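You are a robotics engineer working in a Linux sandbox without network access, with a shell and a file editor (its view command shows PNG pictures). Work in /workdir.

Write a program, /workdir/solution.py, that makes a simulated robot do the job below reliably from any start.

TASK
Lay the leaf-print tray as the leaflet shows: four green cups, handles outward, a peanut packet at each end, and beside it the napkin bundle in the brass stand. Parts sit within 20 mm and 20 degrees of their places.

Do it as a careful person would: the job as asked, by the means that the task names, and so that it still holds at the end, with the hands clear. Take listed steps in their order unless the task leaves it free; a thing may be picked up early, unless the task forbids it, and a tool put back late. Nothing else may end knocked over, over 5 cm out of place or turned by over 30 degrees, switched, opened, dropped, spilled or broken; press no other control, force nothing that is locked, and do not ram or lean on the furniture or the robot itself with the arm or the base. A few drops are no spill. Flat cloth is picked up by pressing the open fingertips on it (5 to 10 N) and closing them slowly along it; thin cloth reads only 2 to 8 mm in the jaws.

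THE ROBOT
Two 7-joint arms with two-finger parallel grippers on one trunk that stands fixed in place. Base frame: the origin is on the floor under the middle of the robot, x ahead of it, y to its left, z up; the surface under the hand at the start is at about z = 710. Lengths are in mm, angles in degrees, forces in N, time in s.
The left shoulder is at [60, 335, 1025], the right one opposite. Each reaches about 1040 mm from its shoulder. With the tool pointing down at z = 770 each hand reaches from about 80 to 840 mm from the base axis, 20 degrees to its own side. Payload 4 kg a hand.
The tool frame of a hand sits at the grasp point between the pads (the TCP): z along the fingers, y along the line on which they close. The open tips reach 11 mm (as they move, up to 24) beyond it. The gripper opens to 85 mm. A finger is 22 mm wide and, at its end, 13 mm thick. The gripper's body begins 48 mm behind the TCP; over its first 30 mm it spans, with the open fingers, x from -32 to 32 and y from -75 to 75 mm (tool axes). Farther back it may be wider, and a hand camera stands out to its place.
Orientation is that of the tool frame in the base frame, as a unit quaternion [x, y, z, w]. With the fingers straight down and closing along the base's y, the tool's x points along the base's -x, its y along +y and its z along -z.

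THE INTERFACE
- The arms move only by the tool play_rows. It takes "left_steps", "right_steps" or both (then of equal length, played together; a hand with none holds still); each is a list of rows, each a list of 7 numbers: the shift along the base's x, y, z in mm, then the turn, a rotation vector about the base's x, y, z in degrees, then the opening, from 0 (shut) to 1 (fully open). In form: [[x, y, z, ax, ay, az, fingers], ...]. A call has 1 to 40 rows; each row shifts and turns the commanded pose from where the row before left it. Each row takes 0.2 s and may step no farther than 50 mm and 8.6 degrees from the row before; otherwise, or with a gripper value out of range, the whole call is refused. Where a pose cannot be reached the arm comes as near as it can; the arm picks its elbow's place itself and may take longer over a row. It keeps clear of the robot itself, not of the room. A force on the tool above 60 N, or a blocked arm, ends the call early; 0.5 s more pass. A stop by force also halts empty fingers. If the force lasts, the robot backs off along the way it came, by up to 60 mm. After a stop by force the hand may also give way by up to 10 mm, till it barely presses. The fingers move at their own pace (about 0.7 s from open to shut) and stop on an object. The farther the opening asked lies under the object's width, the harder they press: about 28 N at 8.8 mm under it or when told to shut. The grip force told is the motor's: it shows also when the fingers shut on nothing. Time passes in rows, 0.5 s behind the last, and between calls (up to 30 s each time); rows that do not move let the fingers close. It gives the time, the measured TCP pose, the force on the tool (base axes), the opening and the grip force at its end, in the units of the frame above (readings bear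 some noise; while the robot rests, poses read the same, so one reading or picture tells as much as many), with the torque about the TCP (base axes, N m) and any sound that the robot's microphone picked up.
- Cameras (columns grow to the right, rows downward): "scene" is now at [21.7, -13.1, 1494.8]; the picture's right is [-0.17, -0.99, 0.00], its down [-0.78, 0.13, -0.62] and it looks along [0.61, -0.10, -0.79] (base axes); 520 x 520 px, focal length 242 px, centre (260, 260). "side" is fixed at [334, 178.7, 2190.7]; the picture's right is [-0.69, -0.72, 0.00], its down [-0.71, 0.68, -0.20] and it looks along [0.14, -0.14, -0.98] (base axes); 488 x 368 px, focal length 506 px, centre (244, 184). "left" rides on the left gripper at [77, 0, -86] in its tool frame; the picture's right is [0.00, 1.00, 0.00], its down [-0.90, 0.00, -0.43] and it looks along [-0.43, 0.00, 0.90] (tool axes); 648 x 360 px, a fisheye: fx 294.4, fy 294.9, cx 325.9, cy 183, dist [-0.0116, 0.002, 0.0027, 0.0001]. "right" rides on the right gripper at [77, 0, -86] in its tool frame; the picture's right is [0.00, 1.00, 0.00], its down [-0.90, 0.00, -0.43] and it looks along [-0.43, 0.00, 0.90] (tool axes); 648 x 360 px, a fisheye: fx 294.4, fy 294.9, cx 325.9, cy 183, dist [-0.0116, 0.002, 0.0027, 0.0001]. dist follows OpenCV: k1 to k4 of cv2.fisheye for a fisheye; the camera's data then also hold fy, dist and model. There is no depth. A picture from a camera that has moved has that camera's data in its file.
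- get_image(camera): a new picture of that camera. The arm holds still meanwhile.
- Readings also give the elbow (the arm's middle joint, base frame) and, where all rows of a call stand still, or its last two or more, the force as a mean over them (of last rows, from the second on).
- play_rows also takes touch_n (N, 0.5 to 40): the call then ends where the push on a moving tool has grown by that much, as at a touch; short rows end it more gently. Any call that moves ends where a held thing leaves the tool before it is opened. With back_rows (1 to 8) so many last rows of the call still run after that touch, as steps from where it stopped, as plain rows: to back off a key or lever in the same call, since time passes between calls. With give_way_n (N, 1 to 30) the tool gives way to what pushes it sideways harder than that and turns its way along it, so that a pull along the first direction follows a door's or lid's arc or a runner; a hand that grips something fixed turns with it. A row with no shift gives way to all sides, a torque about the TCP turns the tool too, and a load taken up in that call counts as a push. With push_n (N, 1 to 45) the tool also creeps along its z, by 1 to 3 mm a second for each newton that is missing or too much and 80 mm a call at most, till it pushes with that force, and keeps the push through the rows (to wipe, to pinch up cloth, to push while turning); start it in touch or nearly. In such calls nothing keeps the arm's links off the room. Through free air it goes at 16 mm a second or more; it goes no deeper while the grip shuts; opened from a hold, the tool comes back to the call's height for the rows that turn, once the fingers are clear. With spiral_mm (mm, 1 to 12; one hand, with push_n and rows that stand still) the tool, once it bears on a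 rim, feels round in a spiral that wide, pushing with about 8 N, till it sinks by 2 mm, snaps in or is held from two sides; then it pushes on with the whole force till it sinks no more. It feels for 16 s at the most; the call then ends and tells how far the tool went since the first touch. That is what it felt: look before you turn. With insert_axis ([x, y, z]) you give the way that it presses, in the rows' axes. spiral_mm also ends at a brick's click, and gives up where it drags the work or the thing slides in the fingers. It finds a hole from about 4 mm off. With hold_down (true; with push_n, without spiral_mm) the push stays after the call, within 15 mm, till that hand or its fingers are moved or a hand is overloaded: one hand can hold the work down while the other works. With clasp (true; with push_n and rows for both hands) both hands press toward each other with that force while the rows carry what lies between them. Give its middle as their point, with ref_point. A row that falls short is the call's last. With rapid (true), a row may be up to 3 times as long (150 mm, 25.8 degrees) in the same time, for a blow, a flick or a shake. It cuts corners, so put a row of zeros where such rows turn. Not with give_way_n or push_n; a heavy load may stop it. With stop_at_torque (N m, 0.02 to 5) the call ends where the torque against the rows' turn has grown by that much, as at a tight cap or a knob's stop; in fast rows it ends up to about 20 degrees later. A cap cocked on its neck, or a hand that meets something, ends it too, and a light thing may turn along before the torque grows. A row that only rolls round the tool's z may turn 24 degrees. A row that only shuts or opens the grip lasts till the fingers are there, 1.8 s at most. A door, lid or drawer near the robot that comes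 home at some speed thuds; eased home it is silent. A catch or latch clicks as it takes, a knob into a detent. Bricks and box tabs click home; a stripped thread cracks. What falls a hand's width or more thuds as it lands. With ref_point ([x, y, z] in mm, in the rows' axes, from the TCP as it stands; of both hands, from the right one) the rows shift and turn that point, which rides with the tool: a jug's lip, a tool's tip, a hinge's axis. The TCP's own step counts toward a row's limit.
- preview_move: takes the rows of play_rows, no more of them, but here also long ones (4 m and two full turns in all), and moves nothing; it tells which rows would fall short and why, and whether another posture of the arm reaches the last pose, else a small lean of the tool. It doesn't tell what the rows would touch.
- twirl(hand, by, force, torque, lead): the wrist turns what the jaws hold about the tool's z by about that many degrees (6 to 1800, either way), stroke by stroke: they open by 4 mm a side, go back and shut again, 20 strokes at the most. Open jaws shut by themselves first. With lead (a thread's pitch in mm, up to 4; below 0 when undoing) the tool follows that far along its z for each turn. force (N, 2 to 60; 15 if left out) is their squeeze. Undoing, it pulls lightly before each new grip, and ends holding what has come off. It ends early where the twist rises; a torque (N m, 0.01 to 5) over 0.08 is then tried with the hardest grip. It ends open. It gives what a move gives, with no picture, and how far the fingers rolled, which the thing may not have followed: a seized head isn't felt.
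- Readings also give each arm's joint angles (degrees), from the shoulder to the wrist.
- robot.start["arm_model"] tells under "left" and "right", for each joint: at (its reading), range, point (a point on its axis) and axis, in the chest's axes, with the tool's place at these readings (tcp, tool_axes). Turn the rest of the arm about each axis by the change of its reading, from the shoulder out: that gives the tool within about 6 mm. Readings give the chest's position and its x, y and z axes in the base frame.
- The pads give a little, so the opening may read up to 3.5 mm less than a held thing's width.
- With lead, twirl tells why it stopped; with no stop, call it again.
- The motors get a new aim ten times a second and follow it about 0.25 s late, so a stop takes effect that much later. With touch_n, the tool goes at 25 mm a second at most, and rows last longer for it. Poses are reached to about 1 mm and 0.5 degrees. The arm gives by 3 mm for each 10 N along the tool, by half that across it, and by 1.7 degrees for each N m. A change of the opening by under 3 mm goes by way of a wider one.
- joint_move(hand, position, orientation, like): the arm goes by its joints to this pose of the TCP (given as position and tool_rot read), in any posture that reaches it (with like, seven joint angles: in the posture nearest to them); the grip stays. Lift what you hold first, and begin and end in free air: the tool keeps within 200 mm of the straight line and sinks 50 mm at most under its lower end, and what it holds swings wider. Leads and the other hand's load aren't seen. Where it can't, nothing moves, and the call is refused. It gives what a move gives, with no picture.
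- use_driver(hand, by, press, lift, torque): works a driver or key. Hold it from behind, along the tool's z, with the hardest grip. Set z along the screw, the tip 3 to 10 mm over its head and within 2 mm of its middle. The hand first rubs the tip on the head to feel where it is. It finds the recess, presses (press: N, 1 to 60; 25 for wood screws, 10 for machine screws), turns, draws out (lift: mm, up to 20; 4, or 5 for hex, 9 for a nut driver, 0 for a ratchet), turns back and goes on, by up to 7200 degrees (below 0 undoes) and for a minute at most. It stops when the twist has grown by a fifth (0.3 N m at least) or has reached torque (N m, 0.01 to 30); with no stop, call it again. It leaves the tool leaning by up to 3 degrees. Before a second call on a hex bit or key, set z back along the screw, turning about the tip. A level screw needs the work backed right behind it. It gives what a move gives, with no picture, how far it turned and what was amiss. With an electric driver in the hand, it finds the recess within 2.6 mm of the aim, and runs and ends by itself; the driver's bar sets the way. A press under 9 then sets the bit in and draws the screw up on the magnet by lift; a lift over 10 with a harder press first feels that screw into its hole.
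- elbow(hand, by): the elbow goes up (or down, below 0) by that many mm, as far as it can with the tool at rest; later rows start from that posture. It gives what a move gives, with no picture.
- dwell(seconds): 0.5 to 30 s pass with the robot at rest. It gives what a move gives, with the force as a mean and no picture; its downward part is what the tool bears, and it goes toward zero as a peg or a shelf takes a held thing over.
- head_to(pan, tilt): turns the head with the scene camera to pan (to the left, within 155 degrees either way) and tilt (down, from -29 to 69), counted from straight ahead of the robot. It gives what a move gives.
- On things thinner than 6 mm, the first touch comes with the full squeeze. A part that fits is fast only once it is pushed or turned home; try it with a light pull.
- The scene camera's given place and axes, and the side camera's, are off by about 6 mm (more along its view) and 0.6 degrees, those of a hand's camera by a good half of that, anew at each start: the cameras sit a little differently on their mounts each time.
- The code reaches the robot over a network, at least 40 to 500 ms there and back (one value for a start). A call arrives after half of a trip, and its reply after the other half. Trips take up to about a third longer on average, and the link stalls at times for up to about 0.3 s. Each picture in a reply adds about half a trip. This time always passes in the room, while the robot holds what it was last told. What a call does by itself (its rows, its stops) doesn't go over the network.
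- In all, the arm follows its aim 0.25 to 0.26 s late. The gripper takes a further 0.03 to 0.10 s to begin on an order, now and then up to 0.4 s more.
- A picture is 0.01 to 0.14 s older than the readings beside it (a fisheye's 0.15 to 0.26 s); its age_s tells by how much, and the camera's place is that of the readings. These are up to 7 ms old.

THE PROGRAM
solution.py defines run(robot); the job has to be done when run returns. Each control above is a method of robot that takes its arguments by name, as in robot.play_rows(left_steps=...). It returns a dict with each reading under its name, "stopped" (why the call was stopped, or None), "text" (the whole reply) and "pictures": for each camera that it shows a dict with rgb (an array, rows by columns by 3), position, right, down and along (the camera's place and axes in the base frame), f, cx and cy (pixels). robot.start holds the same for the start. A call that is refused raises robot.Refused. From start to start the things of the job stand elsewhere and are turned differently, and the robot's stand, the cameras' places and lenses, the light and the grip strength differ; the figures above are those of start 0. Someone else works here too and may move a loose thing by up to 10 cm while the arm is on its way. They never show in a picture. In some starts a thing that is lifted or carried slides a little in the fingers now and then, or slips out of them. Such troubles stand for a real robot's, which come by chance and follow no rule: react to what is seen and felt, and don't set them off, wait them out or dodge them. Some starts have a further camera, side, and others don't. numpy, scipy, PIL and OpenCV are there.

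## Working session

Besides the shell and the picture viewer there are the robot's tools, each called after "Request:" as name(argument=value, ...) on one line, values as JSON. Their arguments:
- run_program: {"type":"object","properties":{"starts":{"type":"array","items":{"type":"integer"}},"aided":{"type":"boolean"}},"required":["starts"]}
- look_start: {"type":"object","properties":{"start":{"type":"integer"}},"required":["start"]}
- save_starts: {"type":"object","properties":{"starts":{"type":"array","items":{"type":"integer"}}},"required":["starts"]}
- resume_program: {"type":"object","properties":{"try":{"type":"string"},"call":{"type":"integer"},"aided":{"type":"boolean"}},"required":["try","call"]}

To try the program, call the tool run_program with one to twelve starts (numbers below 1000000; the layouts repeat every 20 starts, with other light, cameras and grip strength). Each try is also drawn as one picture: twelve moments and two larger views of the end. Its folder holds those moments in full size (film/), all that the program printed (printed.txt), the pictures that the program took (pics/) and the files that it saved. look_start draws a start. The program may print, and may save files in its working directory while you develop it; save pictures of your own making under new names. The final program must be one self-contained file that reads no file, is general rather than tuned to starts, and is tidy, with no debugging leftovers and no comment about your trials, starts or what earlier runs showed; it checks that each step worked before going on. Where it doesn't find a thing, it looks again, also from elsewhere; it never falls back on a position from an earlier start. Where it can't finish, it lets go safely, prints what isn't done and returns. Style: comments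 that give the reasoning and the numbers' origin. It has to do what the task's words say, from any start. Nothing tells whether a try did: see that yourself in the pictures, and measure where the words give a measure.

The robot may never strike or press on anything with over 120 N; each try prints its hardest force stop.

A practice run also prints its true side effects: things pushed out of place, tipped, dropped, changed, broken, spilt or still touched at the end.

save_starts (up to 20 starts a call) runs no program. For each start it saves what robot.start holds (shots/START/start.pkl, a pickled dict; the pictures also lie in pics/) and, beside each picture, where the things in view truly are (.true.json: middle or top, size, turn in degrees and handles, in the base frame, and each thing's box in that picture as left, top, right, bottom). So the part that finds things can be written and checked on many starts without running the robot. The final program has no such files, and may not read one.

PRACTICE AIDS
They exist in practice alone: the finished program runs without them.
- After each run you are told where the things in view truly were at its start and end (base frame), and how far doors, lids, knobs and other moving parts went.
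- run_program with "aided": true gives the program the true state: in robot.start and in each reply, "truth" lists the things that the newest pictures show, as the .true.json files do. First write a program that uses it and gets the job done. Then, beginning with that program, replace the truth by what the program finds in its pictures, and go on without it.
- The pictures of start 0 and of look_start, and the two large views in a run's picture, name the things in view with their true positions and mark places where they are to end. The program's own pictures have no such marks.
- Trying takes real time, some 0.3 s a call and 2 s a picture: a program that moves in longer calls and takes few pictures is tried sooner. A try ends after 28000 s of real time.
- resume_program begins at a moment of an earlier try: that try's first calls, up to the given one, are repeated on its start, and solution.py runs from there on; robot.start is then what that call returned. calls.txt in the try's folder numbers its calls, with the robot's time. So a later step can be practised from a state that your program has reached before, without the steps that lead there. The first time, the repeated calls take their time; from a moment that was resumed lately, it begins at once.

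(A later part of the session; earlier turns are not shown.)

```bash
cd /workdir && cat src/c_vision.py
```

```text
# ----------------------------------------------------------------------------------------------
# Seeing
# ----------------------------------------------------------------------------------------------

SEEN = 0.37          # a thing's outline matches by 0.45 to 0.8 where it is, by under 0.3 elsewhere
STILL_SEEN = 0.22    # a weaker match will do for a thing that shows where it is known to be
SEARCHED = (420, 600)   # half the depth and width of the area in which things are sought
LASTF=[]
HANDLE_SEEN = 0.15   # a handle in view scores 0.2 to 0.7


def white_of(rgb):
    """The placemat's colour, as the reference for white: it is the largest pale area in view."""
    pixels = rgb.reshape(-1, 3)
    paleness = pixels.min(1)
    return np.median(pixels[paleness >= np.percentile(paleness, 96)], 0) + 1.0


def colour_maps(rgb):
    """How well each pixel fits each colour, 0 to 1.

    The limits lie between the colours as measured on the things, against the placemat's white.
    As (log red/green, log blue/green): table (0.42, -0.66), board (0.31, -0.44), china and paper
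    (0.1, -0.15), green glaze (-0.2, -0.5), packet (1.1, -0.3). Brass differs from wood in its hue
    (0 red, 1 yellow): wood stays under 0.55, and brass is over 0.6 unless it is very deep in colour.
    """
    smooth = cv2.GaussianBlur(rgb, (0, 0), 0.7) + 0.005
    (r, g, blue), log = np.moveaxis(smooth, 2, 0), np.log(smooth)
    a, b, light = log[..., 0] - log[..., 1], log[..., 2] - log[..., 1], log.max(2)
    red = ramp(a, 0.6, 0.8) * ramp(b, -0.75, -0.55) * ramp(light, -1.1, -0.8)
    hue, depth = (g - blue) / np.maximum(r - blue, 0.001), 1 - blue / r
    brass = ramp(hue + 0.15 * ramp(depth, 0.75, 1), 0.54, 0.62) * ramp(hue, 1.05, 0.95) * ramp(depth, 0.25, 0.4)
    return {
        'white': ramp(b - a, -0.58, -0.42) * ramp(a, -0.2, -0.1) * ramp(light, -1.9, -1.5),
        'green': ramp(a + 0.4 * b, -0.04, -0.14) * ramp(a, 0.14, 0.04) * ramp(light, -2.5, -2.1),
        'glaze': ramp(a + 0.4 * b, -0.1, -0.25) * ramp(a, 0.02, -0.15) * ramp(log[..., 1], -1.5, -0.7),
        'red': red,
        'brass': brass,
        'wood': ramp(a, 0.1, 0.2) * ramp(light, -1.0, -0.5) * (1 - red) * (1 - brass),
        'print': 1 - ramp(b, -0.16, -0.08) * ramp(light, -0.9, -0.6),
    }


class View:
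    """A hand camera's picture, with its colours and its fisheye geometry."""

    def __init__(self, picture, white, mount_error, tool, opening):
        self.picture = picture
        self.centre = np.array([picture['cx'], picture['cy']])
        self.focal = np.array([picture['f'], picture['fy']])
        self.mount(mount_error)
        self.rgb = (picture['rgb'] / white).astype(np.float32)
        self.colours = colour_maps(self.rgb)
        # The lens shows nothing beyond 325 px from the centre, and the fingers hide their part.
        self.clear = np.zeros(self.rgb.shape[:2], np.uint8)
        cv2.circle(self.clear, tuple(self.centre.astype(int)), 312, 1, -1)
        self.clear[[0, 1, -2, -1]] = 0
        palm_and_links = [grid((-16, 16), (-30, 30), (-70, -48))] + [
            grid((-9, 9), (60 * side, 75 * side), (-93, -33)) for side in (1, -1)]
        for block in finger_blocks(opening) + palm_and_links:
            self.blot(self.clear, apply(tool, block), 5)

    def mount(self, error):
        """Places the camera, given its mount's error: shift and turn in its own axes."""
        axes = np.array([self.picture[k] for k in ('right', 'down', 'along')]).T
        self.origin = self.picture['position'] + axes @ error[:3]
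        self.axes = axes @ turn(error[3:])

    def distortion(self, angle):
        return np.polyval([*self.picture['dist'][::-1], 1], angle ** 2)

    def project(self, points):
        p = (points - self.origin) @ self.axes
        off = np.hypot(p[..., 0], p[..., 1]) + 1e-9
        angle = np.arctan2(off, p[..., 2])
        return self.centre + self.focal * p[..., :2] * (angle * self.distortion(angle) / off)[..., None]

    def rays(self, pixels):
        q = (pixels - self.centre) / self.focal
        off = angle = np.linalg.norm(q, axis=-1, keepdims=True) + 1e-9
        for _ in range(5):
            angle = off / self.distortion(angle)
        return np.concatenate([q / off * np.sin(angle), np.cos(angle)], -1) @ self.axes.T

    def blot(self, mask, points, margin):
        hull = cv2.convexHull(np.clip(self.project(points), -2000, 2000).round().astype(np.int32))
        cv2.fillConvexPoly(mask, hull, 0)
        cv2.polylines(mask, [hull], True, 0, 2 * margin)

    def clear_for(self, thing, others):
        """Where `thing` can show: the clear part of the picture less what stands before it."""
        mask = self.clear.copy()
        distance = np.linalg.norm(thing.middle - self.origin)
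        for other in others:
            nearer = np.linalg.norm(other.middle - self.origin) < distance
            itself = other.kind == thing.kind and np.linalg.norm(other.middle - thing.middle) < 25
            if not itself and other.kind not in FLAT and (nearer or thing.kind in FLAT):
                self.blot(mask, other.corners, 2)
            elif (thing.kind, other.kind) == ('bundle', 'stand') and other.distance(thing.middle) < 0:
                # In the stand, the bundle is behind the plate on the camera's side.
                self.blot(mask, apply(other.T, arch(math.copysign(12, local(other.T, self.origin)[1]))), 2)
        return mask


def sample(image, pixels):
    """The image's values at a two-dimensional array of pixel places; 0 outside it."""
    return cv2.remap(image, pixels.astype(np.float32), None, cv2.INTER_LINEAR)


def plan_points(centre, half, step, z):
    """A level grid of points about `centre`; its rows run along x, its columns along y."""
    x, y = (c + np.arange(-h, h + 1, step) for c, h in zip(centre, half))
    return np.stack(np.broadcast_arrays(x[:, None], y[None], z), -1).astype(float)


def calibrate(views, tray):
    """The error of a camera's mount, from the tray's print seen with the hand turned differently.

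    The pictures are laid onto the tray's floor, where corners of the print are easy to follow from
    one to the next. The mount is right when all rays to a corner meet in one point. Returns None
    if too few corners are found.
    """
    level = TABLE_Z + 1 + TRAY_FLOOR
    floor = plan_points(tray.T[:2, 3], (130, 210), 1, level)
    plans = []
    for view in views:
        grey = np.log(sample(view.rgb[..., 1], view.project(floor)) + 0.05)
        detail = cv2.GaussianBlur(grey, (0, 0), 1) - cv2.GaussianBlur(grey, (0, 0), 6)
        plans.append(np.clip(128 + 110 * detail, 0, 255).astype(np.uint8))
    corners = cv2.goodFeaturesToTrack(plans[0], 500, 0.03, 6)
    if corners is None:
        return None
    pixels, seen = [], []
    for view, plan in zip(views, plans):
        there, found, _ = cv2.calcOpticalFlowPyrLK(plans[0], plan, corners, None, maxLevel=2)
        back = cv2.calcOpticalFlowPyrLK(plan, plans[0], there, None, maxLevel=2)[0]
        pixels.append(view.project(floor[0, 0] + there[:, 0, 1:] * X + there[:, 0, :1] * Y))
        seen.append((found[:, 0] > 0) & (np.linalg.norm(back - corners, axis=2)[:, 0] < 0.3)
                    & (np.linalg.norm(there - corners, axis=2)[:, 0] < 15)
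                    & (sample(cv2.erode(view.clear, np.ones((15, 15))), pixels[-1][None])[0] > 0))
    keep = np.sum(seen, 0) >= 3
    if keep.sum() < 30:
        return None
    pixels, seen = np.array(pixels)[:, keep], np.array(seen)[:, keep]
    places = floor[0, 0] + corners[keep, 0, 1:] * X + corners[keep, 0, :1] * Y
    on_floor = plan_distance(local(tray.T, places), (97.5, 172.5), 60) < -30

    def misses(error):
        for view in views:
            view.mount(error)
        rays = np.array([view.rays(p) for view, p in zip(views, pixels)])
        across = (np.eye(3) - rays[..., None] * rays[..., None, :]) * seen[..., None, None]
        pulls = sum(m @ view.origin for m, view in zip(across, views))
        points = (np.linalg.pinv(across.sum(0)) @ pulls[..., None])[..., 0]
        miss = np.array([view.project(points) for view in views]) - pixels
        # Rays alone tell little about a shift along the view; the floor's known height does. The
        # last terms say that the error is about as small as stated: 3 mm and 0.3 degrees.
        return np.r_[miss[seen].ravel(), 0.1 * (points[on_floor, 2] - level), error[:3] / 10, error[3:]]

    error = least_squares(misses, np.zeros(6), loss='cauchy', f_scale=0.3).x
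    misses(error)
    return error


def outlines(thing, view):
    """Yields the outline of each patch as the camera sees it: colour, points, outward normals."""
    ahead = unit(unit(thing.corners - view.origin).sum(0))
    side = unit(np.cross(ahead, (0.6, 0.8, 0)))
    axes = np.array([side, np.cross(ahead, side), ahead]).T
    distance = np.linalg.norm(thing.middle - view.origin)

    def flat(points):
        p = (points - view.origin) @ axes
        return (p[:, :2] / np.maximum(p[:, 2:], 1) * distance).astype(np.float32)

    shown = []
    for colour, corners, normal in LOOKS[thing.kind]:
        corners = apply(thing.T, corners)
        if normal is None or thing.T[:3, :3] @ normal @ unit(view.origin - corners.mean(0)) > 0.12:
            hull = corners[cv2.convexHull(flat(corners), returnPoints=False)[:, 0]]
            # Each edge spans a plane with the camera; the patch lies on one side of all of them.
            normals = unit(np.cross(hull - view.origin, np.roll(hull, -1, 0) - hull))
            normals *= np.sign(normals @ (view.origin - hull.mean(0)))[:, None]
            shown.append((colour, hull, normals))
    for i, (colour, hull, normals) in enumerate(shown):
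        edges = np.roll(hull, -1, 0) - hull
        lengths = np.linalg.norm(np.roll(flat(hull), -1, 0) - flat(hull), axis=1) + 1e-6
        ends = np.cumsum(lengths)
        at = np.linspace(0, ends[-1], int(np.clip(ends[-1] / 3, 12, 200)), endpoint=False)
        edge = np.searchsorted(ends, at)
        points = hull[edge] + edges[edge] * (1 - (ends[edge] - at) / lengths[edge])[:, None]
        free = np.ones(len(points), bool)
        for j, (other_colour, _, planes) in enumerate(shown):
            if j > i or (j < i and other_colour == colour):
                free &= ((points - view.origin) @ planes.T).max(1) > 1
        if free.any():
            yield colour, points[free], normals[edge][free]


def edges_near(view, mask, colour, points, normals, reach):
    """Colour edges on short lines across an outline: their offsets in px and their strengths.

    An edge counts if the patch's colour lies inside it, and more so if it does not lie outside.
    """
    start = view.project(points)
    per_mm = view.project(points + normals) - start
    scale = np.linalg.norm(per_mm, axis=1)
    steps = np.arange(-reach - 2, reach + 3)
    line = start[:, None] + (per_mm / scale[:, None])[:, None] * steps[:, None]
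    rgb, fits, clear = (sample(image, line) for image in (view.rgb, view.colours[colour], mask))
    change = np.linalg.norm(rgb[:, 2:] - rgb[:, :-2], axis=2)
    before, here, after = change[:, :-2], change[:, 1:-1], change[:, 2:]
    offsets = steps[2:-2] + np.clip((after - before) / (2 * (2 * here - before - after) + 1e-6), -1, 1)
    contrast = np.tanh(here / (0.25 * np.linalg.norm(rgb[:, 2:-2], axis=2) + 0.03))
    strengths = (contrast * (here >= before) * (here > after) * clear[:, 2:-2]
                 * fits[:, :-4] * (1 - 0.75 * fits[:, 4:]))
    return offsets, strengths, scale, clear[:, reach + 2] > 0


def match(thing, view, mask):
    """The share of the outline that can show in this view, and the share of that which does."""
    found, shows = [np.zeros(0)], [np.zeros(0, bool)]
    for colour, points, normals in outlines(thing, view):
        offsets, strengths, scale, clear = edges_near(view, mask, colour, points, normals, 6)
        slack = 1 + scale[:, None]   # a pixel for the picture and a millimetre for the model
        found.append((strengths * np.exp(-0.5 * (offsets / slack) ** 2)).max(1))
        shows.append(clear)
    found, shows = np.concatenate(found), np.concatenate(shows)
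    return shows.sum() / max(len(shows), 1), found[shows].sum() / max(shows.sum(), 1)


def fit(thing, views, others, doubt, search=8, axes=np.eye(3)):
    """Moves a thing's model until its outlines lie on the colour edges of the views.

    `doubt` says how far the first guess may be off: along and about the given axes. The edges are
    sought within `search` mm at first and then ever nearer, so that the pose is found from afar
    but ends up resting on the right edges alone. Returns a new Thing, with its match as quality.
    """
    views = [view for view in views if sample(view.clear, view.project(thing.corners)[None]).any()] or views[:1]
    masks = [view.clear_for(thing, others) for view in views]
    now = Thing(thing.kind, thing.T)
    axes = np.kron(np.eye(2), axes)
    stiffness = axes @ np.diag(6 / np.square(doubt)) @ axes.T   # 6: neighbouring edge points err together
    for width in np.geomspace(search, 1.0, 8):
        middle = now.middle
        normal_matrix = stiffness.copy()
        pull = stiffness @ np.r_[thing.middle - middle, turn_between(now.T, thing.T)]
        for view, mask in zip(views, masks):
            pixels = max(width * view.focal[0] / np.linalg.norm(middle - view.origin), 1.2)
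            for colour, points, normals in outlines(now, view):
                offsets, strengths, scale, _ = edges_near(view, mask, colour, points, normals,
                                                          int(2.5 * pixels) + 1)
                odds = strengths ** 2 * np.exp(-0.5 * (offsets / pixels) ** 2)
                total = odds.sum(1)
                miss = (odds * offsets).sum(1) / (total + 1e-9) / scale
                weight = total / (total + 0.15) * np.minimum(scale, 1.5) ** 2 / width
                rates = np.c_[normals, np.radians(np.cross(points - middle, normals))]
                normal_matrix += rates.T @ (rates * weight[:, None])
                pull += rates.T @ (miss * weight)
        step = np.linalg.solve(normal_matrix, pull)
        now.T = pose(middle + step[:3], turn(step[3:])) @ shifted(now.T, -middle)
    shares, matches = np.array([match(now, view, mask) for view, mask in zip(views, masks)]).T
    # Too little in view is no evidence: it takes a third of an outline at least.
    now.quality = shares @ matches / max(shares.sum(), 0.35)
    return now


def handle_scores(cup, views, others, angles):
    """The evidence that a bar of green glaze stands out from a cup, for each of several turns of it."""
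    turns = cup.T[:3, :3] @ turn(angles[:, None] * Z)
    points = cup.T[:3, 3] + HANDLE[1:-1] @ turns.transpose(0, 2, 1)
    along = unit(HANDLE[2:] - HANDLE[:-2]) @ turns.transpose(0, 2, 1)
    score, shown = np.zeros(len(angles)), np.zeros(len(angles))
    for view in views:
        sight = unit(view.origin - points)
        way = local(cup.T, points + sight * np.arange(4, 90, 4)[:, None, None, None])
        hidden = ((np.hypot(way[..., 0], way[..., 1]) < 30) & (way[..., 2] < 64)).any(0)
        across, sideways = np.cross(along, sight), turns[:, None, :, 1]
        across = unit(across + 0.3 * sideways * np.sign((across * sideways).sum(2, keepdims=True)))
        pixels = view.project(points)
        glaze = sample(view.colours['glaze'], pixels)
        flanks = [sample(view.colours['glaze'], view.project(points + side * across)) for side in (-6, 6)]
        weight = ~hidden * sample(view.clear_for(cup, others), pixels) * (np.arange(7, 0, -1) / 4)
        weight *= np.linalg.norm(view.project(points + across) - pixels, axis=2)   # near views tell more
        bar = glaze - 0.5 * np.maximum(*flanks) - 0.3 * np.minimum(*flanks)
        score += (weight * (bar - 0.3 * (1 - sample(view.colours['green'], pixels)))).mean(1)
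        shown += weight.mean(1)
    return score / (shown + 0.5)


def find_handle(cup, views, others):
    """Turns a cup about its axis to where its handle shows. A known one stays unless it is seen elsewhere."""
    angles = np.arange(-180, 180, 3.0)
    score = handle_scores(cup, views, others, angles)
    score = (np.roll(score, 1) + 2 * score + np.roll(score, -1)) / 4
    best = np.argmax(score + 0.25 * cup.handle_known * np.exp(-(angles / 25) ** 2))
    if score[best] > HANDLE_SEEN or not cup.handle_known:
        cup.T = cup.T @ pose(rotation=turn(angles[best] * Z))
        cup.handle_known = score[best] > HANDLE_SEEN


def refine(thing, views, others):
    """Fits a rough guess. A thing is taken to stand level unless it clearly fits better leaning."""
    level = (10, 10, 3, 0.01, 0.01, 10)
    if thing.kind in FLAT:
        return fit(fit(thing, views, others, (30, 30, 1, 0.01, 0.01, 8), 20), views, others, level)
    for _ in range(2):
        thing = fit(thing, views, others, (10, 10, 5, 12, 12, 15))
        if thing.quality < SEEN / 2:
            return thing
    standing = fit(Thing(thing.kind, upright(thing.T)), views, others, level, 5)
    return standing if tilt_of(thing.T) < 5 or standing.quality > 0.85 * thing.quality else thing


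def plan_of(views, colours, points):
    """Each of some colours as the views show it on a level grid of points."""
    pixels = [view.project(points) for view in views]
    clear = [sample(view.clear, p) for view, p in zip(views, pixels)]
    return {colour: sum(sample(view.colours[colour], p) * c for view, p, c in zip(views, pixels, clear))
            / np.maximum(sum(clear), 1).astype(np.float32) for colour in colours}


def peaks(score, least, apart):
    """The cells in which a score is highest, best first and so many cells apart."""
    score = score.copy()
    while score.max() > least:
        i, j = np.unravel_index(score.argmax(), score.shape)
        yield i, j
        cv2.circle(score, (int(j), int(i)), apart, 0, -1)


def guesses(kind, views, centre):
    """Likely poses of an upright thing, best first.

    The pictures are laid onto the level of the thing's top and searched with a stencil of it.
    """
    step = 8 if kind in FLAT else 3
    corners, middle = CORNERS[kind], MIDDLE[kind]
    foot = TABLE_Z + (0 if kind in FLAT else BOARD_TOP - 2)
    points = plan_points(centre, SEARCHED, step, foot + (middle[2] if kind == 'stand' else corners[:, 2].max()))
    patches = [(colour, c - middle) for colour, c, normal in LOOKS[kind] if normal is None or normal[2] > 0]
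    plans = plan_of(views, [colour for colour, _ in patches], points)
    half = int(np.linalg.norm((corners - middle)[:, :2], axis=1).max() / step) + 4
    yaws = [0] if kind == 'cup' else range(-90, 90, 5) if kind in FLAT else range(-180, 180, 12)
    scores = []
    for yaw in yaws:
        labels = np.zeros((2 * half + 1, 2 * half + 1), np.uint8)
        for colour, c in patches:
            cells = (c @ turn(yaw * Z).T)[:, 1::-1] / step + half
            cv2.fillConvexPoly(labels, cv2.convexHull(cells.round().astype(np.int32)),
                               1 + list(plans).index(colour))
        score = 0
        for label in np.unique(labels)[1:]:
            inside = labels == label
            outside = (cv2.dilate(inside.astype(np.uint8), np.ones((7, 7))) > 0) & ~inside
            stencil = inside / inside.sum() - 0.7 * outside / outside.sum()
            score = score + cv2.filter2D(list(plans.values())[label - 1], -1, stencil)
        if kind == 'cup':   # its green wall shows beside its white mouth
            score *= ramp(cv2.filter2D(plans['green'], -1, outside / outside.sum()), -0.02, 0.08)
        scores.append(score)
    for cell in peaks(np.max(scores, 0), 0.12, 30 // step):
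        spin = turn(yaws[np.argmax([score[cell] for score in scores])] * Z)
        yield Thing(kind, pose((*(points[cell] - spin @ middle)[:2], foot), spin))


def lying_cups(views, centre, known):
    """Likely poses of cups that lie on their side, where glaze shows that belongs to no known thing.

    From above such a cup is a green square, so every direction is tried on the outlines.
    """
    points = plan_points(centre, SEARCHED, 3, TABLE_Z + 34)
    glaze = cv2.blur(plan_of(views, ['glaze'], points)['glaze'], (15, 15))
    for thing in known:
        glaze[thing.distance(points) < 18] = 0
    for cell in peaks(glaze, 0.3, 20):
        poses = [pose(points[cell], turn(yaw * Z) @ turn(90 * X)) @ pose(-MIDDLE['cup']) for yaw in range(0, 360, 30)]
        fits = [fit(Thing('cup', T), views, known, (10, 10, 5, 12, 12, 15), 12) for T in poses]
        LASTF[:]=[(round(glaze[cell],2),[round(f.quality,2) for f in fits])]
        yield max(fits, key=lambda cup: cup.quality)
```

```bash
cd /workdir && cat src/d_arms.py src/e_plan.py
```

```text
# ----------------------------------------------------------------------------------------------
# The arms
# ----------------------------------------------------------------------------------------------

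SIDES = {'left': 1, 'right': -1}
# Link lengths from the arm model: shoulder to elbow, elbow to wrist, wrist to TCP.
UPPER_ARM, FOREARM, HAND = 420.8, 314.4, 309.5
# The wrist can be 243 to 735 mm from the shoulder; the elbow is kept off both its ends.
NEAR, FAR = 270, 722


def shoulder(hand):
    return np.array([60, 335 * SIDES[hand], 1025.0])


def pointing(bearing, pitch):
    """The tool's axes when it leans `pitch` from straight down toward `bearing`, camera on top."""
    return turn(bearing * Z) @ turn(-pitch * Y) @ np.diag([1., -1, -1])


def postures(hand, tools):
    """Joint angles with the elbow straight up, for an array of tool poses, and the arm's stretch.

    The wrist has two solutions; they come along the first axis, joint 6 positive, then negative.
    """
    to_wrist = tools[..., :3, 3] - HAND * tools[..., :3, 2] - shoulder(hand)
    stretch = np.linalg.norm(to_wrist, axis=-1)
    d = np.clip(stretch, UPPER_ARM - FOREARM + 1, UPPER_ARM + FOREARM - 1)
    bearing = np.arctan2(to_wrist[..., 1], to_wrist[..., 0])
    lift = (np.arccos(to_wrist[..., 2] / stretch)
            - np.arccos((UPPER_ARM ** 2 + d ** 2 - FOREARM ** 2) / (2 * UPPER_ARM * d)))
    bend = np.pi - np.arccos((UPPER_ARM ** 2 + FOREARM ** 2 - d ** 2) / (2 * UPPER_ARM * FOREARM))
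    forearm = Rotation.from_euler('ZY', np.c_[bearing.ravel(), (lift + bend).ravel()]).as_matrix()
    m = np.swapaxes(forearm.reshape(d.shape + (3, 3)), -1, -2) @ tools[..., :3, :3] * (-1, -1, 1)
    side, solutions = SIDES[hand], []
    for s in (1, -1):
        solutions.append(np.stack([
            -side * bearing, lift, 0 * lift, bend,
            side * np.arctan2(s * m[..., 1, 2], s * m[..., 0, 2]),
            s * np.arccos(np.clip(m[..., 2, 2], -1, 1)),
            side * np.arctan2(s * m[..., 2, 1], -s * m[..., 2, 0])], -1))
    return np.degrees(solutions), stretch


def strain(hand, paths):
    """How awkward paths of tool poses (path, step, 4, 4) are for an arm; infinite out of reach.

    Also returns the posture to begin each in. Along a path the wrist either keeps to one of its
    solutions or bends straight through from one to the other.
    """
    joints, stretch = postures(hand, paths)
    straight = np.where(abs(joints[0, ..., 4:5]) <= 90, joints[0], joints[1])
    joints = np.concatenate([joints, straight[None]])
    roll, bend, twist = joints[..., 4], joints[..., 5], joints[..., 6]
    swing = (abs(np.diff(roll)) + abs(np.diff(twist))).max(-1, initial=0)
    cost = (ramp(np.maximum(abs(roll), abs(twist)), 110, 170).max(-1) + ramp(swing, 40, 120)
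            + ramp(abs(bend), 90, 112).max(-1) + ramp(stretch, FAR - 30, FAR).max(-1)
            + ramp(stretch, NEAR + 80, NEAR).max(-1) + 0.2 * abs(roll).mean(-1) / 90)
    # The wrist's joints end at 175, 117 and 175 degrees.
    limits = ((abs(roll) > 168) | (abs(bend) > 112) | (abs(twist) > 168) | (abs(joints[..., 0]) > 100)
              | (stretch < NEAR) | (stretch > FAR)).any(-1) | (swing > 170)
    cost[limits] = np.inf
    which = cost.argmin(0)
    return cost.min(0), joints[which, np.arange(len(paths)), 0]


def rows_between(a, b, opening, step):
    """Rows along the straight way from pose a to b, eased at both ends so that nothing swings."""
    shift, rotation = b[:3, 3] - a[:3, 3], turn_between(a, b)
    # A row may turn 8.6 degrees; slow rows turn slowly too.
    count = max(np.linalg.norm(shift) / step, np.linalg.norm(rotation) / min(7, step))
    shares = np.ones(max(1, math.ceil(count)))
    if step > 10:
        shares = np.r_[0.25, 0.6, shares[1:], 0.6, 0.25]
    return [[*map(float, shift * s), *map(float, rotation * s), opening / FULL_OPENING]
            for s in shares / shares.sum()]


class Arms:
    """Moves the arms and keeps their latest readings."""

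    def __init__(self, robot):
        self.robot = robot
        self.readings = robot.start
        self.opening = dict.fromkeys(SIDES, FULL_OPENING)   # as last ordered
        self.holding = False                                # only one hand works at a time

    def tool(self, hand):
        return pose(self.readings[hand + '_position'],
                    Rotation.from_quat(self.readings[hand + '_tool_rot']).as_matrix())

    def width(self, hand):
        return self.readings[hand + '_gripper_width']

    def play(self, hand, rows, **options):
        """Plays rows, 40 to a call. Returns why they were stopped, or None."""
        for first in range(0, len(rows), 40):
            self.readings = self.robot.play_rows(**{hand + '_steps': rows[first:first + 40]}, **options)
            if self.readings['stopped']:
                self.holding &= 'left the tool' not in self.readings['stopped']
                return self.readings['stopped']
        return None

    def still(self, hand, count):
        return [[0.0] * 6 + [self.opening[hand] / FULL_OPENING]] * count

    def go(self, hand, *way, step=35):
        """Moves straight from pose to pose and lets the arm settle. Returns why it stopped, or None."""
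        rows = []
        for a, b in zip((self.tool(hand),) + way, way):
            rows += rows_between(a, b, self.opening[hand], step)
        return self.play(hand, rows + self.still(hand, 2))

    def feel(self, hand, target, force, step):
        """Moves slowly toward a pose; stops at a touch. Returns why it stopped, or None."""
        rows = rows_between(self.tool(hand), target, self.opening[hand], step)
        return self.play(hand, rows, touch_n=force)

    def can_follow(self, hand, way):
        """Whether the arm, from its present posture, reaches every pose on a way."""
        rows = []
        for a, b in zip([self.tool(hand)] + way, way):
            rows.append([*map(float, b[:3, 3] - a[:3, 3]), *map(float, turn_between(a, b)), 1.0])
        return 'fall short' not in self.robot.preview_move(**{hand + '_steps': rows})['text']

    def swing(self, hand, target, posture=None):
        """Takes an empty hand to a pose in free air by its joints, in a known good posture."""
        if posture is None:
            posture = strain(hand, target[None, None])[1][0]
        try:
            self.readings = self.robot.joint_move(
                hand=hand, position=target[:3, 3].tolist(), like=posture.tolist(),
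                orientation=Rotation.from_matrix(target[:3, :3]).as_quat().tolist())
        except self.robot.Refused:
            return False
        return not self.readings['stopped']

    def set_fingers(self, hand, opening):
        self.opening[hand] = float(np.clip(opening, 0, FULL_OPENING))
        return self.play(hand, self.still(hand, 3))


# ----------------------------------------------------------------------------------------------
# Planning
# ----------------------------------------------------------------------------------------------

SAFE_Z = TABLE_Z + 215   # a joint move may sink 50 mm; from here it stays well over the bundle
SLIDE = 22               # a part that slides down by 15 mm and turns 7 degrees hangs so much lower
# The stand waits so close beside the bundle that a hand round both its plates would hit the bundle.
# It is taken by one plate, with a 13 mm finger in the middle of its 19 mm slot.
GRIP_WIDTH = {'cup': 58, 'packet': 54, 'stand': 2.5, 'bundle': 15}
# How far the fingers may be open round each part, the narrowest first.
OPENINGS = {'cup': range(68, 83, 2), 'packet': range(64, 79, 2), 'stand': [9], 'bundle': range(25, 40, 2)}


@functools.cache
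def grasps(kind):
    """The tool poses, in a part's own frame, that can hold it, and a cost for each.

    Steep, deep and central grasps cost least; the others are there for far places, which the hand
    reaches only when it leans, and for narrow ones.
    """
    width, pitches = GRIP_WIDTH[kind], (-15, 0, 12, 24, 33, 42, 50, 58)
    # Each contact: a point between the pads, how far the fingertips pass it, and the cost of that.
    if kind == 'cup':
        contacts = [((0, 0, 59), depth, cost) for depth, cost in ((24, 0), (16, 0.3))]
        pitches += (68, 77)   # for one that lies on its side
    elif kind == 'packet':
        contacts = [((x, 0, z), None, (x / 36) ** 2 / 2 + cost) for x in (-36, -24, -12, 0, 12, 24, 36)
                    for z, cost in ((2.5, 0), (5.5, 1))]
    elif kind == 'stand':
        contacts = [((x, y, 3 + 65 * math.sqrt(1 - (x / 66) ** 2)), depth, (x / 30) ** 2 + cost)
                    for x in (-24, -12, 0, 12, 24) for y in (-10.75, 10.75)
                    for depth, cost in ((28, 0), (21, 0.4))]
    else:
        contacts = [((x, 0, 105), 28, (x / 30) ** 2) for x in (-30, -15, 0, 15)]
    tools, costs = [], []
    for bearing, pitch, (point, depth, cost) in itertools.product(
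            range(0, 360, 15 if kind == 'cup' else 180), pitches, contacts):
        axes = pointing(bearing, pitch)
        if depth is None:   # on a flat packet the point is the pads' lowest corner
            tcp = point + 11 * np.sign(pitch) * axes[:, 0] - tip_reach(width) * axes[:, 2]
        else:
            tcp = point + (depth - tip_reach(width)) * axes[:, 2]
        tools.append(pose(tcp, axes))
        costs.append(cost + (pitch / 60) ** 2 / 2)
    # A lying cup can also be taken by its two ends, to lay it down where it is easier to stand up.
    for bearing, roll in itertools.product(range(0, 360, 15) if kind == 'cup' else (), (90, -90)):
        axes = pointing(bearing, 90) @ turn(roll * Z)
        tools.append(pose(31.5 * Z + (2 - tip_reach(63)) * axes[:, 2], axes))
        costs.append(1)
    tools, costs = np.array(tools), np.array(costs)
    own = Thing(kind, pose()).distance(carried(tools, hand_points(OPENINGS[kind][0], kind != 'stand'))).min(1)
    return tools[own > 2], costs[own > 2]


def carried(poses, points):
    """The same points at each of several poses."""
    return points @ np.swapaxes(poses[:, :3, :3], 1, 2) + poses[:, None, :3, 3]


def at_height(tools, z):
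    tools = tools.copy()
    tools[..., 2, 3] = z
    return tools


class Scene:
    """What is known of the table."""

    def __init__(self):
        self.tray = self.board = None
        self.parts = []

    @property
    def things(self):
        return [thing for thing in (self.tray, self.board, *self.parts) if thing]

    def of_kind(self, kind):
        return [part for part in self.parts if part.kind == kind]

    @contextlib.contextmanager
    def without(self, part):
        """Leaves a part out of the scene for a while."""
        self.parts.remove(part)
        try:
            yield
        finally:
            self.parts.append(part)

    def in_stand(self, bundle):
        """Whether the bundle stands in the stand's slot, down on its base and near its middle."""
        return any((abs(local(stand.T, bundle.T[:3, 3]) - 3 * Z) < (12, 7, 7)).all() and tilt_of(bundle.T) < 12
                   for stand in self.of_kind('stand'))

    def ground(self, points):
        """The height of the table, the board or the tray under each point."""
        board = plan_distance(local(self.board.T, points), (95, 265), 0)
        tray = plan_distance(local(self.tray.T, points), (97.5, 172.5), 60)
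        # The tray's floor curves up over its last 23 mm to a rim 14 mm higher.
        return TABLE_Z + np.maximum(BOARD_TOP * ramp(board, 3, 1),
                                    (1 + TRAY_FLOOR + 14 * ramp(tray, -23, 0) ** 1.5) * ramp(tray, 4, 2))

    def room(self, points, without, ground=4):
        """The least distance of each row of points from all things but those in `without`.

        Heights are known better than places, so height over the ground counts `ground` times.
        """
        least = np.full(points.shape[:-1], 99.0)
        low = points[..., 2] < TABLE_Z + 50
        if ground:
            least[low] = ground * (points[low][:, 2] - self.ground(points[low]))
        for thing in self.things:
            near = points[..., 2] < TABLE_Z + 30 + max(high[2] for _, high, _ in SOLIDS[thing.kind])
            if thing.kind != 'tray':
                near &= abs(points[..., 0] - thing.T[0, 3]) < 140
                near &= abs(points[..., 1] - thing.T[1, 3]) < 140
            if thing not in without:
                least[near] = np.minimum(least[near], thing.distance(points[near]))
        return least.min(-1)

    def hand_room(self, part, tools, opening=None):
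        """The room round a hand at each of several poses: open, and shut on the part."""
        points = np.r_[hand_points(opening or OPENINGS[part.kind][0]), *finger_blocks(GRIP_WIDTH[part.kind])]
        return self.room(carried(tools, points), [part])

    def resting(self, kind, T):
        """Pose T, moved up or down till the part rests on the ground."""
        points = apply(T, part_points(kind))
        return shifted(T, Z * (self.ground(points) - points[:, 2]).max())

    def free_spots(self, part):
        """The roomiest places on the board to set a part down."""
        spots = apply(self.board.T, grid(range(-45, 46, 15), range(-210, 211, 15), (BOARD_TOP,)))
        room = self.room(spots[:, None] + 10 * Z, [part], ground=0)
        worth = np.minimum(room, 95) - 0.05 * np.linalg.norm(spots - part.T[:3, 3], axis=1)
        while worth.max() > 25:
            spot = spots[worth.argmax()]
            yield spot
            worth[np.linalg.norm(spots - spot, axis=1) < 70] = 0


class Move:
    """One pick and place: which hand takes the part how, and where it sets it down."""

    def __init__(self, part, start, goal, hand, index, posture, cost):
        self.part, self.start, self.goal, self.hand = part, start, goal, hand
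        self.index, self.posture, self.cost = index, posture, cost
        self.grasp = grasps(part.kind)[0][index]
        self.trail = []   # the tool's poses so far with the part in the air


def cheapest(moves):
    return min(filter(None, moves), key=lambda move: move.cost, default=None)


class Planner:
    """Finds moves. The hand comes and goes straight up and down, so only its lowest poses can be tight."""

    def __init__(self, scene, hand_costs):
        self.scene, self.hand_costs = scene, hand_costs
        self.failed = []   # moves that did not work out
        self.least_room = 2

    def tightness(self, part, T, wanted=True):
        """A cost for each grasp of a part at pose T, infinite if the hand has too little room."""
        tools = T @ grasps(part.kind)[0]
        # The hand leans by 66 degrees at most, but by 80 to stand up a part that has fallen over.
        wanted = wanted & (tools[:, 2, 2] < (-0.17 if fallen(part.T) else -0.4))
        room = np.full(len(tools), -99.0)
        room[wanted] = self.scene.hand_room(part, tools[wanted])
        return np.where(room > self.least_room, 3 * (np.maximum(12 - room, 0) / 10) ** 2, np.inf)

    def is_free(self, part, T, margin):
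        """Whether a part would have room at pose T. The stand and the bundle belong together."""
        without = [part] + (self.scene.of_kind('stand') if part.kind == 'bundle' else [])
        return self.scene.room(apply(T, part_points(part.kind)), without, ground=0) > margin

    def move(self, part, start, goal, costs):
        """The best move from start to goal, given what each grasp costs at the two ends."""
        tools, own_costs = grasps(part.kind)
        indices = np.flatnonzero(np.isfinite(costs))
        # Near a half turn, a slightly corrected start would send the hand round the other way.
        if not len(indices) or gap(start, goal)[1] > 170:
            return None
        way = [start] + [shifted(between(start, goal, s), 90 * Z) for s in np.linspace(0, 1, 7)] + [goal]
        paths = np.array(way) @ tools[indices, None]
        paths = np.concatenate([at_height(paths[:, :1], SAFE_Z), paths, at_height(paths[:, -1:], SAFE_Z)], 1)
        moves = []
        for hand, hand_cost in self.hand_costs.items():
            total, posture = strain(hand, paths)
            total += hand_cost + (costs + own_costs)[indices]
            for old in self.failed:
                if old.hand == hand and old.part.kind == part.kind and gap(old.start, start)[0] < 15:
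                    total += 2 * (np.linalg.norm(tools[indices, :3, :3] - old.grasp[:3, :3], axis=(1, 2)) < 0.1)
            best = total.argmin()
            if np.isfinite(total[best]):
                moves.append(Move(part, start, goal, hand, indices[best], posture[best], total[best]))
        return cheapest(moves)

    def plan(self, parts, goals):
        """The first move of the best way to bring one of the parts to one of the goals (pose, cost)."""
        plans = []
        for part in parts:
            pick = self.tightness(part, part.T)
            ends = [(T, cost + self.tightness(part, T)) for T, cost in goals if self.is_free(part, T, 3)]
            plans.append((part, pick, ends))
        best = cheapest(self.move(part, part.T, T, pick + end) for part, pick, ends in plans for T, end in ends)
        # A second grasp costs as much as a rather tight or strained direct move.
        if not best or best.cost > 4.5:
            best = cheapest([best] + [self.regrasp(*plan) for plan in plans])
        return best

    def stops(self, part):
        """For each free spot, the poses in which a part could be set down there."""
        if part.kind == 'bundle':   # it stands safely only between its rails
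            yield [self.scene.board.T @ pose((0, 15, BOARD_TOP), turn(yaw * Z)) for yaw in (0, 180)]
            return
        for spot in itertools.islice(self.scene.free_spots(part), 4):
            poses = (pose(spot, turn(yaw * Z)) for yaw in range(0, 360, 20))
            yield [T for T in poses if self.is_free(part, T, 15)]

    def regrasp(self, part, pick, ends):
        """The best move to a stop on the board from which the part can go on to a goal."""
        ends = sorted(ends, key=lambda end: np.min(end[1]))[:4]
        wanted = np.isfinite([pick] + [end for _, end in ends]).any(0)
        best = None
        for poses in self.stops(part) if ends else ():
            for stop in poses:
                there = self.tightness(part, stop, wanted)
                first = self.move(part, part.T, stop, pick + there)
                second = first and cheapest(self.move(part, stop, T, there + end) for T, end in ends)
                if second:
                    first.cost += second.cost + 2
                    best = cheapest([best, first])
            if best and best.cost < 5:
                break
        return best

    def nearest_move(self, part, poses):
        """The best move that takes a part to any one of some poses."""
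        pick = self.tightness(part, part.T)
        return cheapest(self.move(part, part.T, T, pick + self.tightness(part, T, np.isfinite(pick))) for T in poses)

    def aside(self, part):
        """The best move that takes a part out of the way."""
        return self.nearest_move(part, [T for poses in self.stops(part) for T in poses if gap(T, part.T)[0] > 70])

    def stand_up(self, cup):
        """The best move that stands a lying cup on the board, or else lays it there so that it can be.

        That is easiest when its mouth faces the robot's side. It lies on its wall and its handle.
        """
        lying = [self.scene.resting('cup', pose(spot, turn(yaw * Z) @ turn(86 * X) @ turn(roll * Z)) @ pose(-31.5 * Z))
                 for spot in itertools.islice(self.scene.free_spots(cup), 2)
                 for yaw in (-30, 0, 180, 210) for roll in (-34, 214)]
        return (self.nearest_move(cup, itertools.chain(*self.stops(cup)))
                or self.nearest_move(cup, [T for T in lying if self.is_free(cup, T, 15)]))

    def routes(self, move):
        """Ways for a part, seen from above: straight, or along the lane between the board and the tray."""
        yield [move.start, move.goal]
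        tray = upright(self.scene.tray.T)
        start, goal = local(tray, np.array([move.start[:3, 3], move.goal[:3, 3]]))
        for x in (-160, -170, -150, -180, -140):
            points = np.array([start, (x, *start[1:]), (x, *goal[1:]), goal])
            gone = np.r_[0, np.cumsum(np.linalg.norm(np.diff(points, axis=0), axis=1))]
            yield [pose(apply(tray, point), between(move.start, move.goal, share)[:3, :3])
                   for point, share in zip(points, gone / gone[-1])]

    def carry(self, move):
        """The tool's way from over the start to over the goal.

        A part may slip out, so it goes as low as it can, and round things rather than over them.
        It may also slide down in the fingers, and must then still pass with 8 mm to spare.
        """
        hand, load = hand_points(GRIP_WIDTH[move.part.kind]), local(move.grasp, part_points(move.part.kind))
        best, most = None, -np.inf
        for height, route in itertools.product(range(45, 176, 10), list(self.routes(move))):
            way = at_height(np.array(route), TABLE_Z + height) @ move.grasp
            tools = np.array([between(a, b, share) for a, b in zip(way, way[1:])
                              for share in np.linspace(0, 1, 2 + int(max(gap(a, b)) / 15))])
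            if len(route) == 2 or np.isfinite(strain(move.hand, tools[None])[0][0]):
                points = [carried(tools, np.r_[hand, load]), carried(tools, load) - SLIDE * Z]
                room = self.scene.room(np.concatenate(points, 1), [move.part]).min()
                if room > most:
                    best, most = list(way), room
            if most > 8:
                break
        return best


# The places, measured on the leaflet's picture from above, in the tray's frame: x across the tray,
# away from the robot, and y along it, to the left. They come in the leaflet's order; the far cups
# go first so that the hand need not reach over the near ones.
STEPS = [('cup', [(42, 39, 0), (42, -39, 0)]),
         ('cup', [(-42, 39, 180), (-42, -39, 180)]),
         ('stand', [(0, -264, 0)]),
         ('bundle', [(0, -264, 0)]),
         ('packet', [(0, 114, 0), (0, -114, 0)])]


def place_pose(scene, kind, place):
    x, y, yaw = place
    return scene.resting(kind, upright(scene.tray.T) @ pose((x, y, 0), turn(yaw * Z)))


def goals_for(scene, kind, place):
    """The poses (pose, cost) in which a part may be let go at a place."""
    if kind == 'bundle':
        stand = scene.of_kind('stand')[0]
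        return [(upright(stand.T) @ pose(3 * Z, turn(yaw * Z)), 0) for yaw in (0, 180)]
    T = place_pose(scene, kind, place)
    if kind == 'stand':
        return [(T @ pose(rotation=turn(yaw * Z)), 0) for yaw in (0, 180)]
    if kind == 'packet':
        # The hand's outer links stand out over the cups. Tipping the packet a little away from
        # them lifts the links clear; let go, it settles by a few millimetres.
        poses = [shifted(scene.resting(kind, T @ pose(rotation=turn(-np.sign(place[1]) * tip * X))), lift * Z)
                 for tip, lift in ((0, 0), (8, 2), (15, 3), (15, 7), (21, 5), (21, 10))]
        return [(goal, (goal[2, 3] - T[2, 3]) / 10) for goal in poses]
    return [(T, 0)]
```

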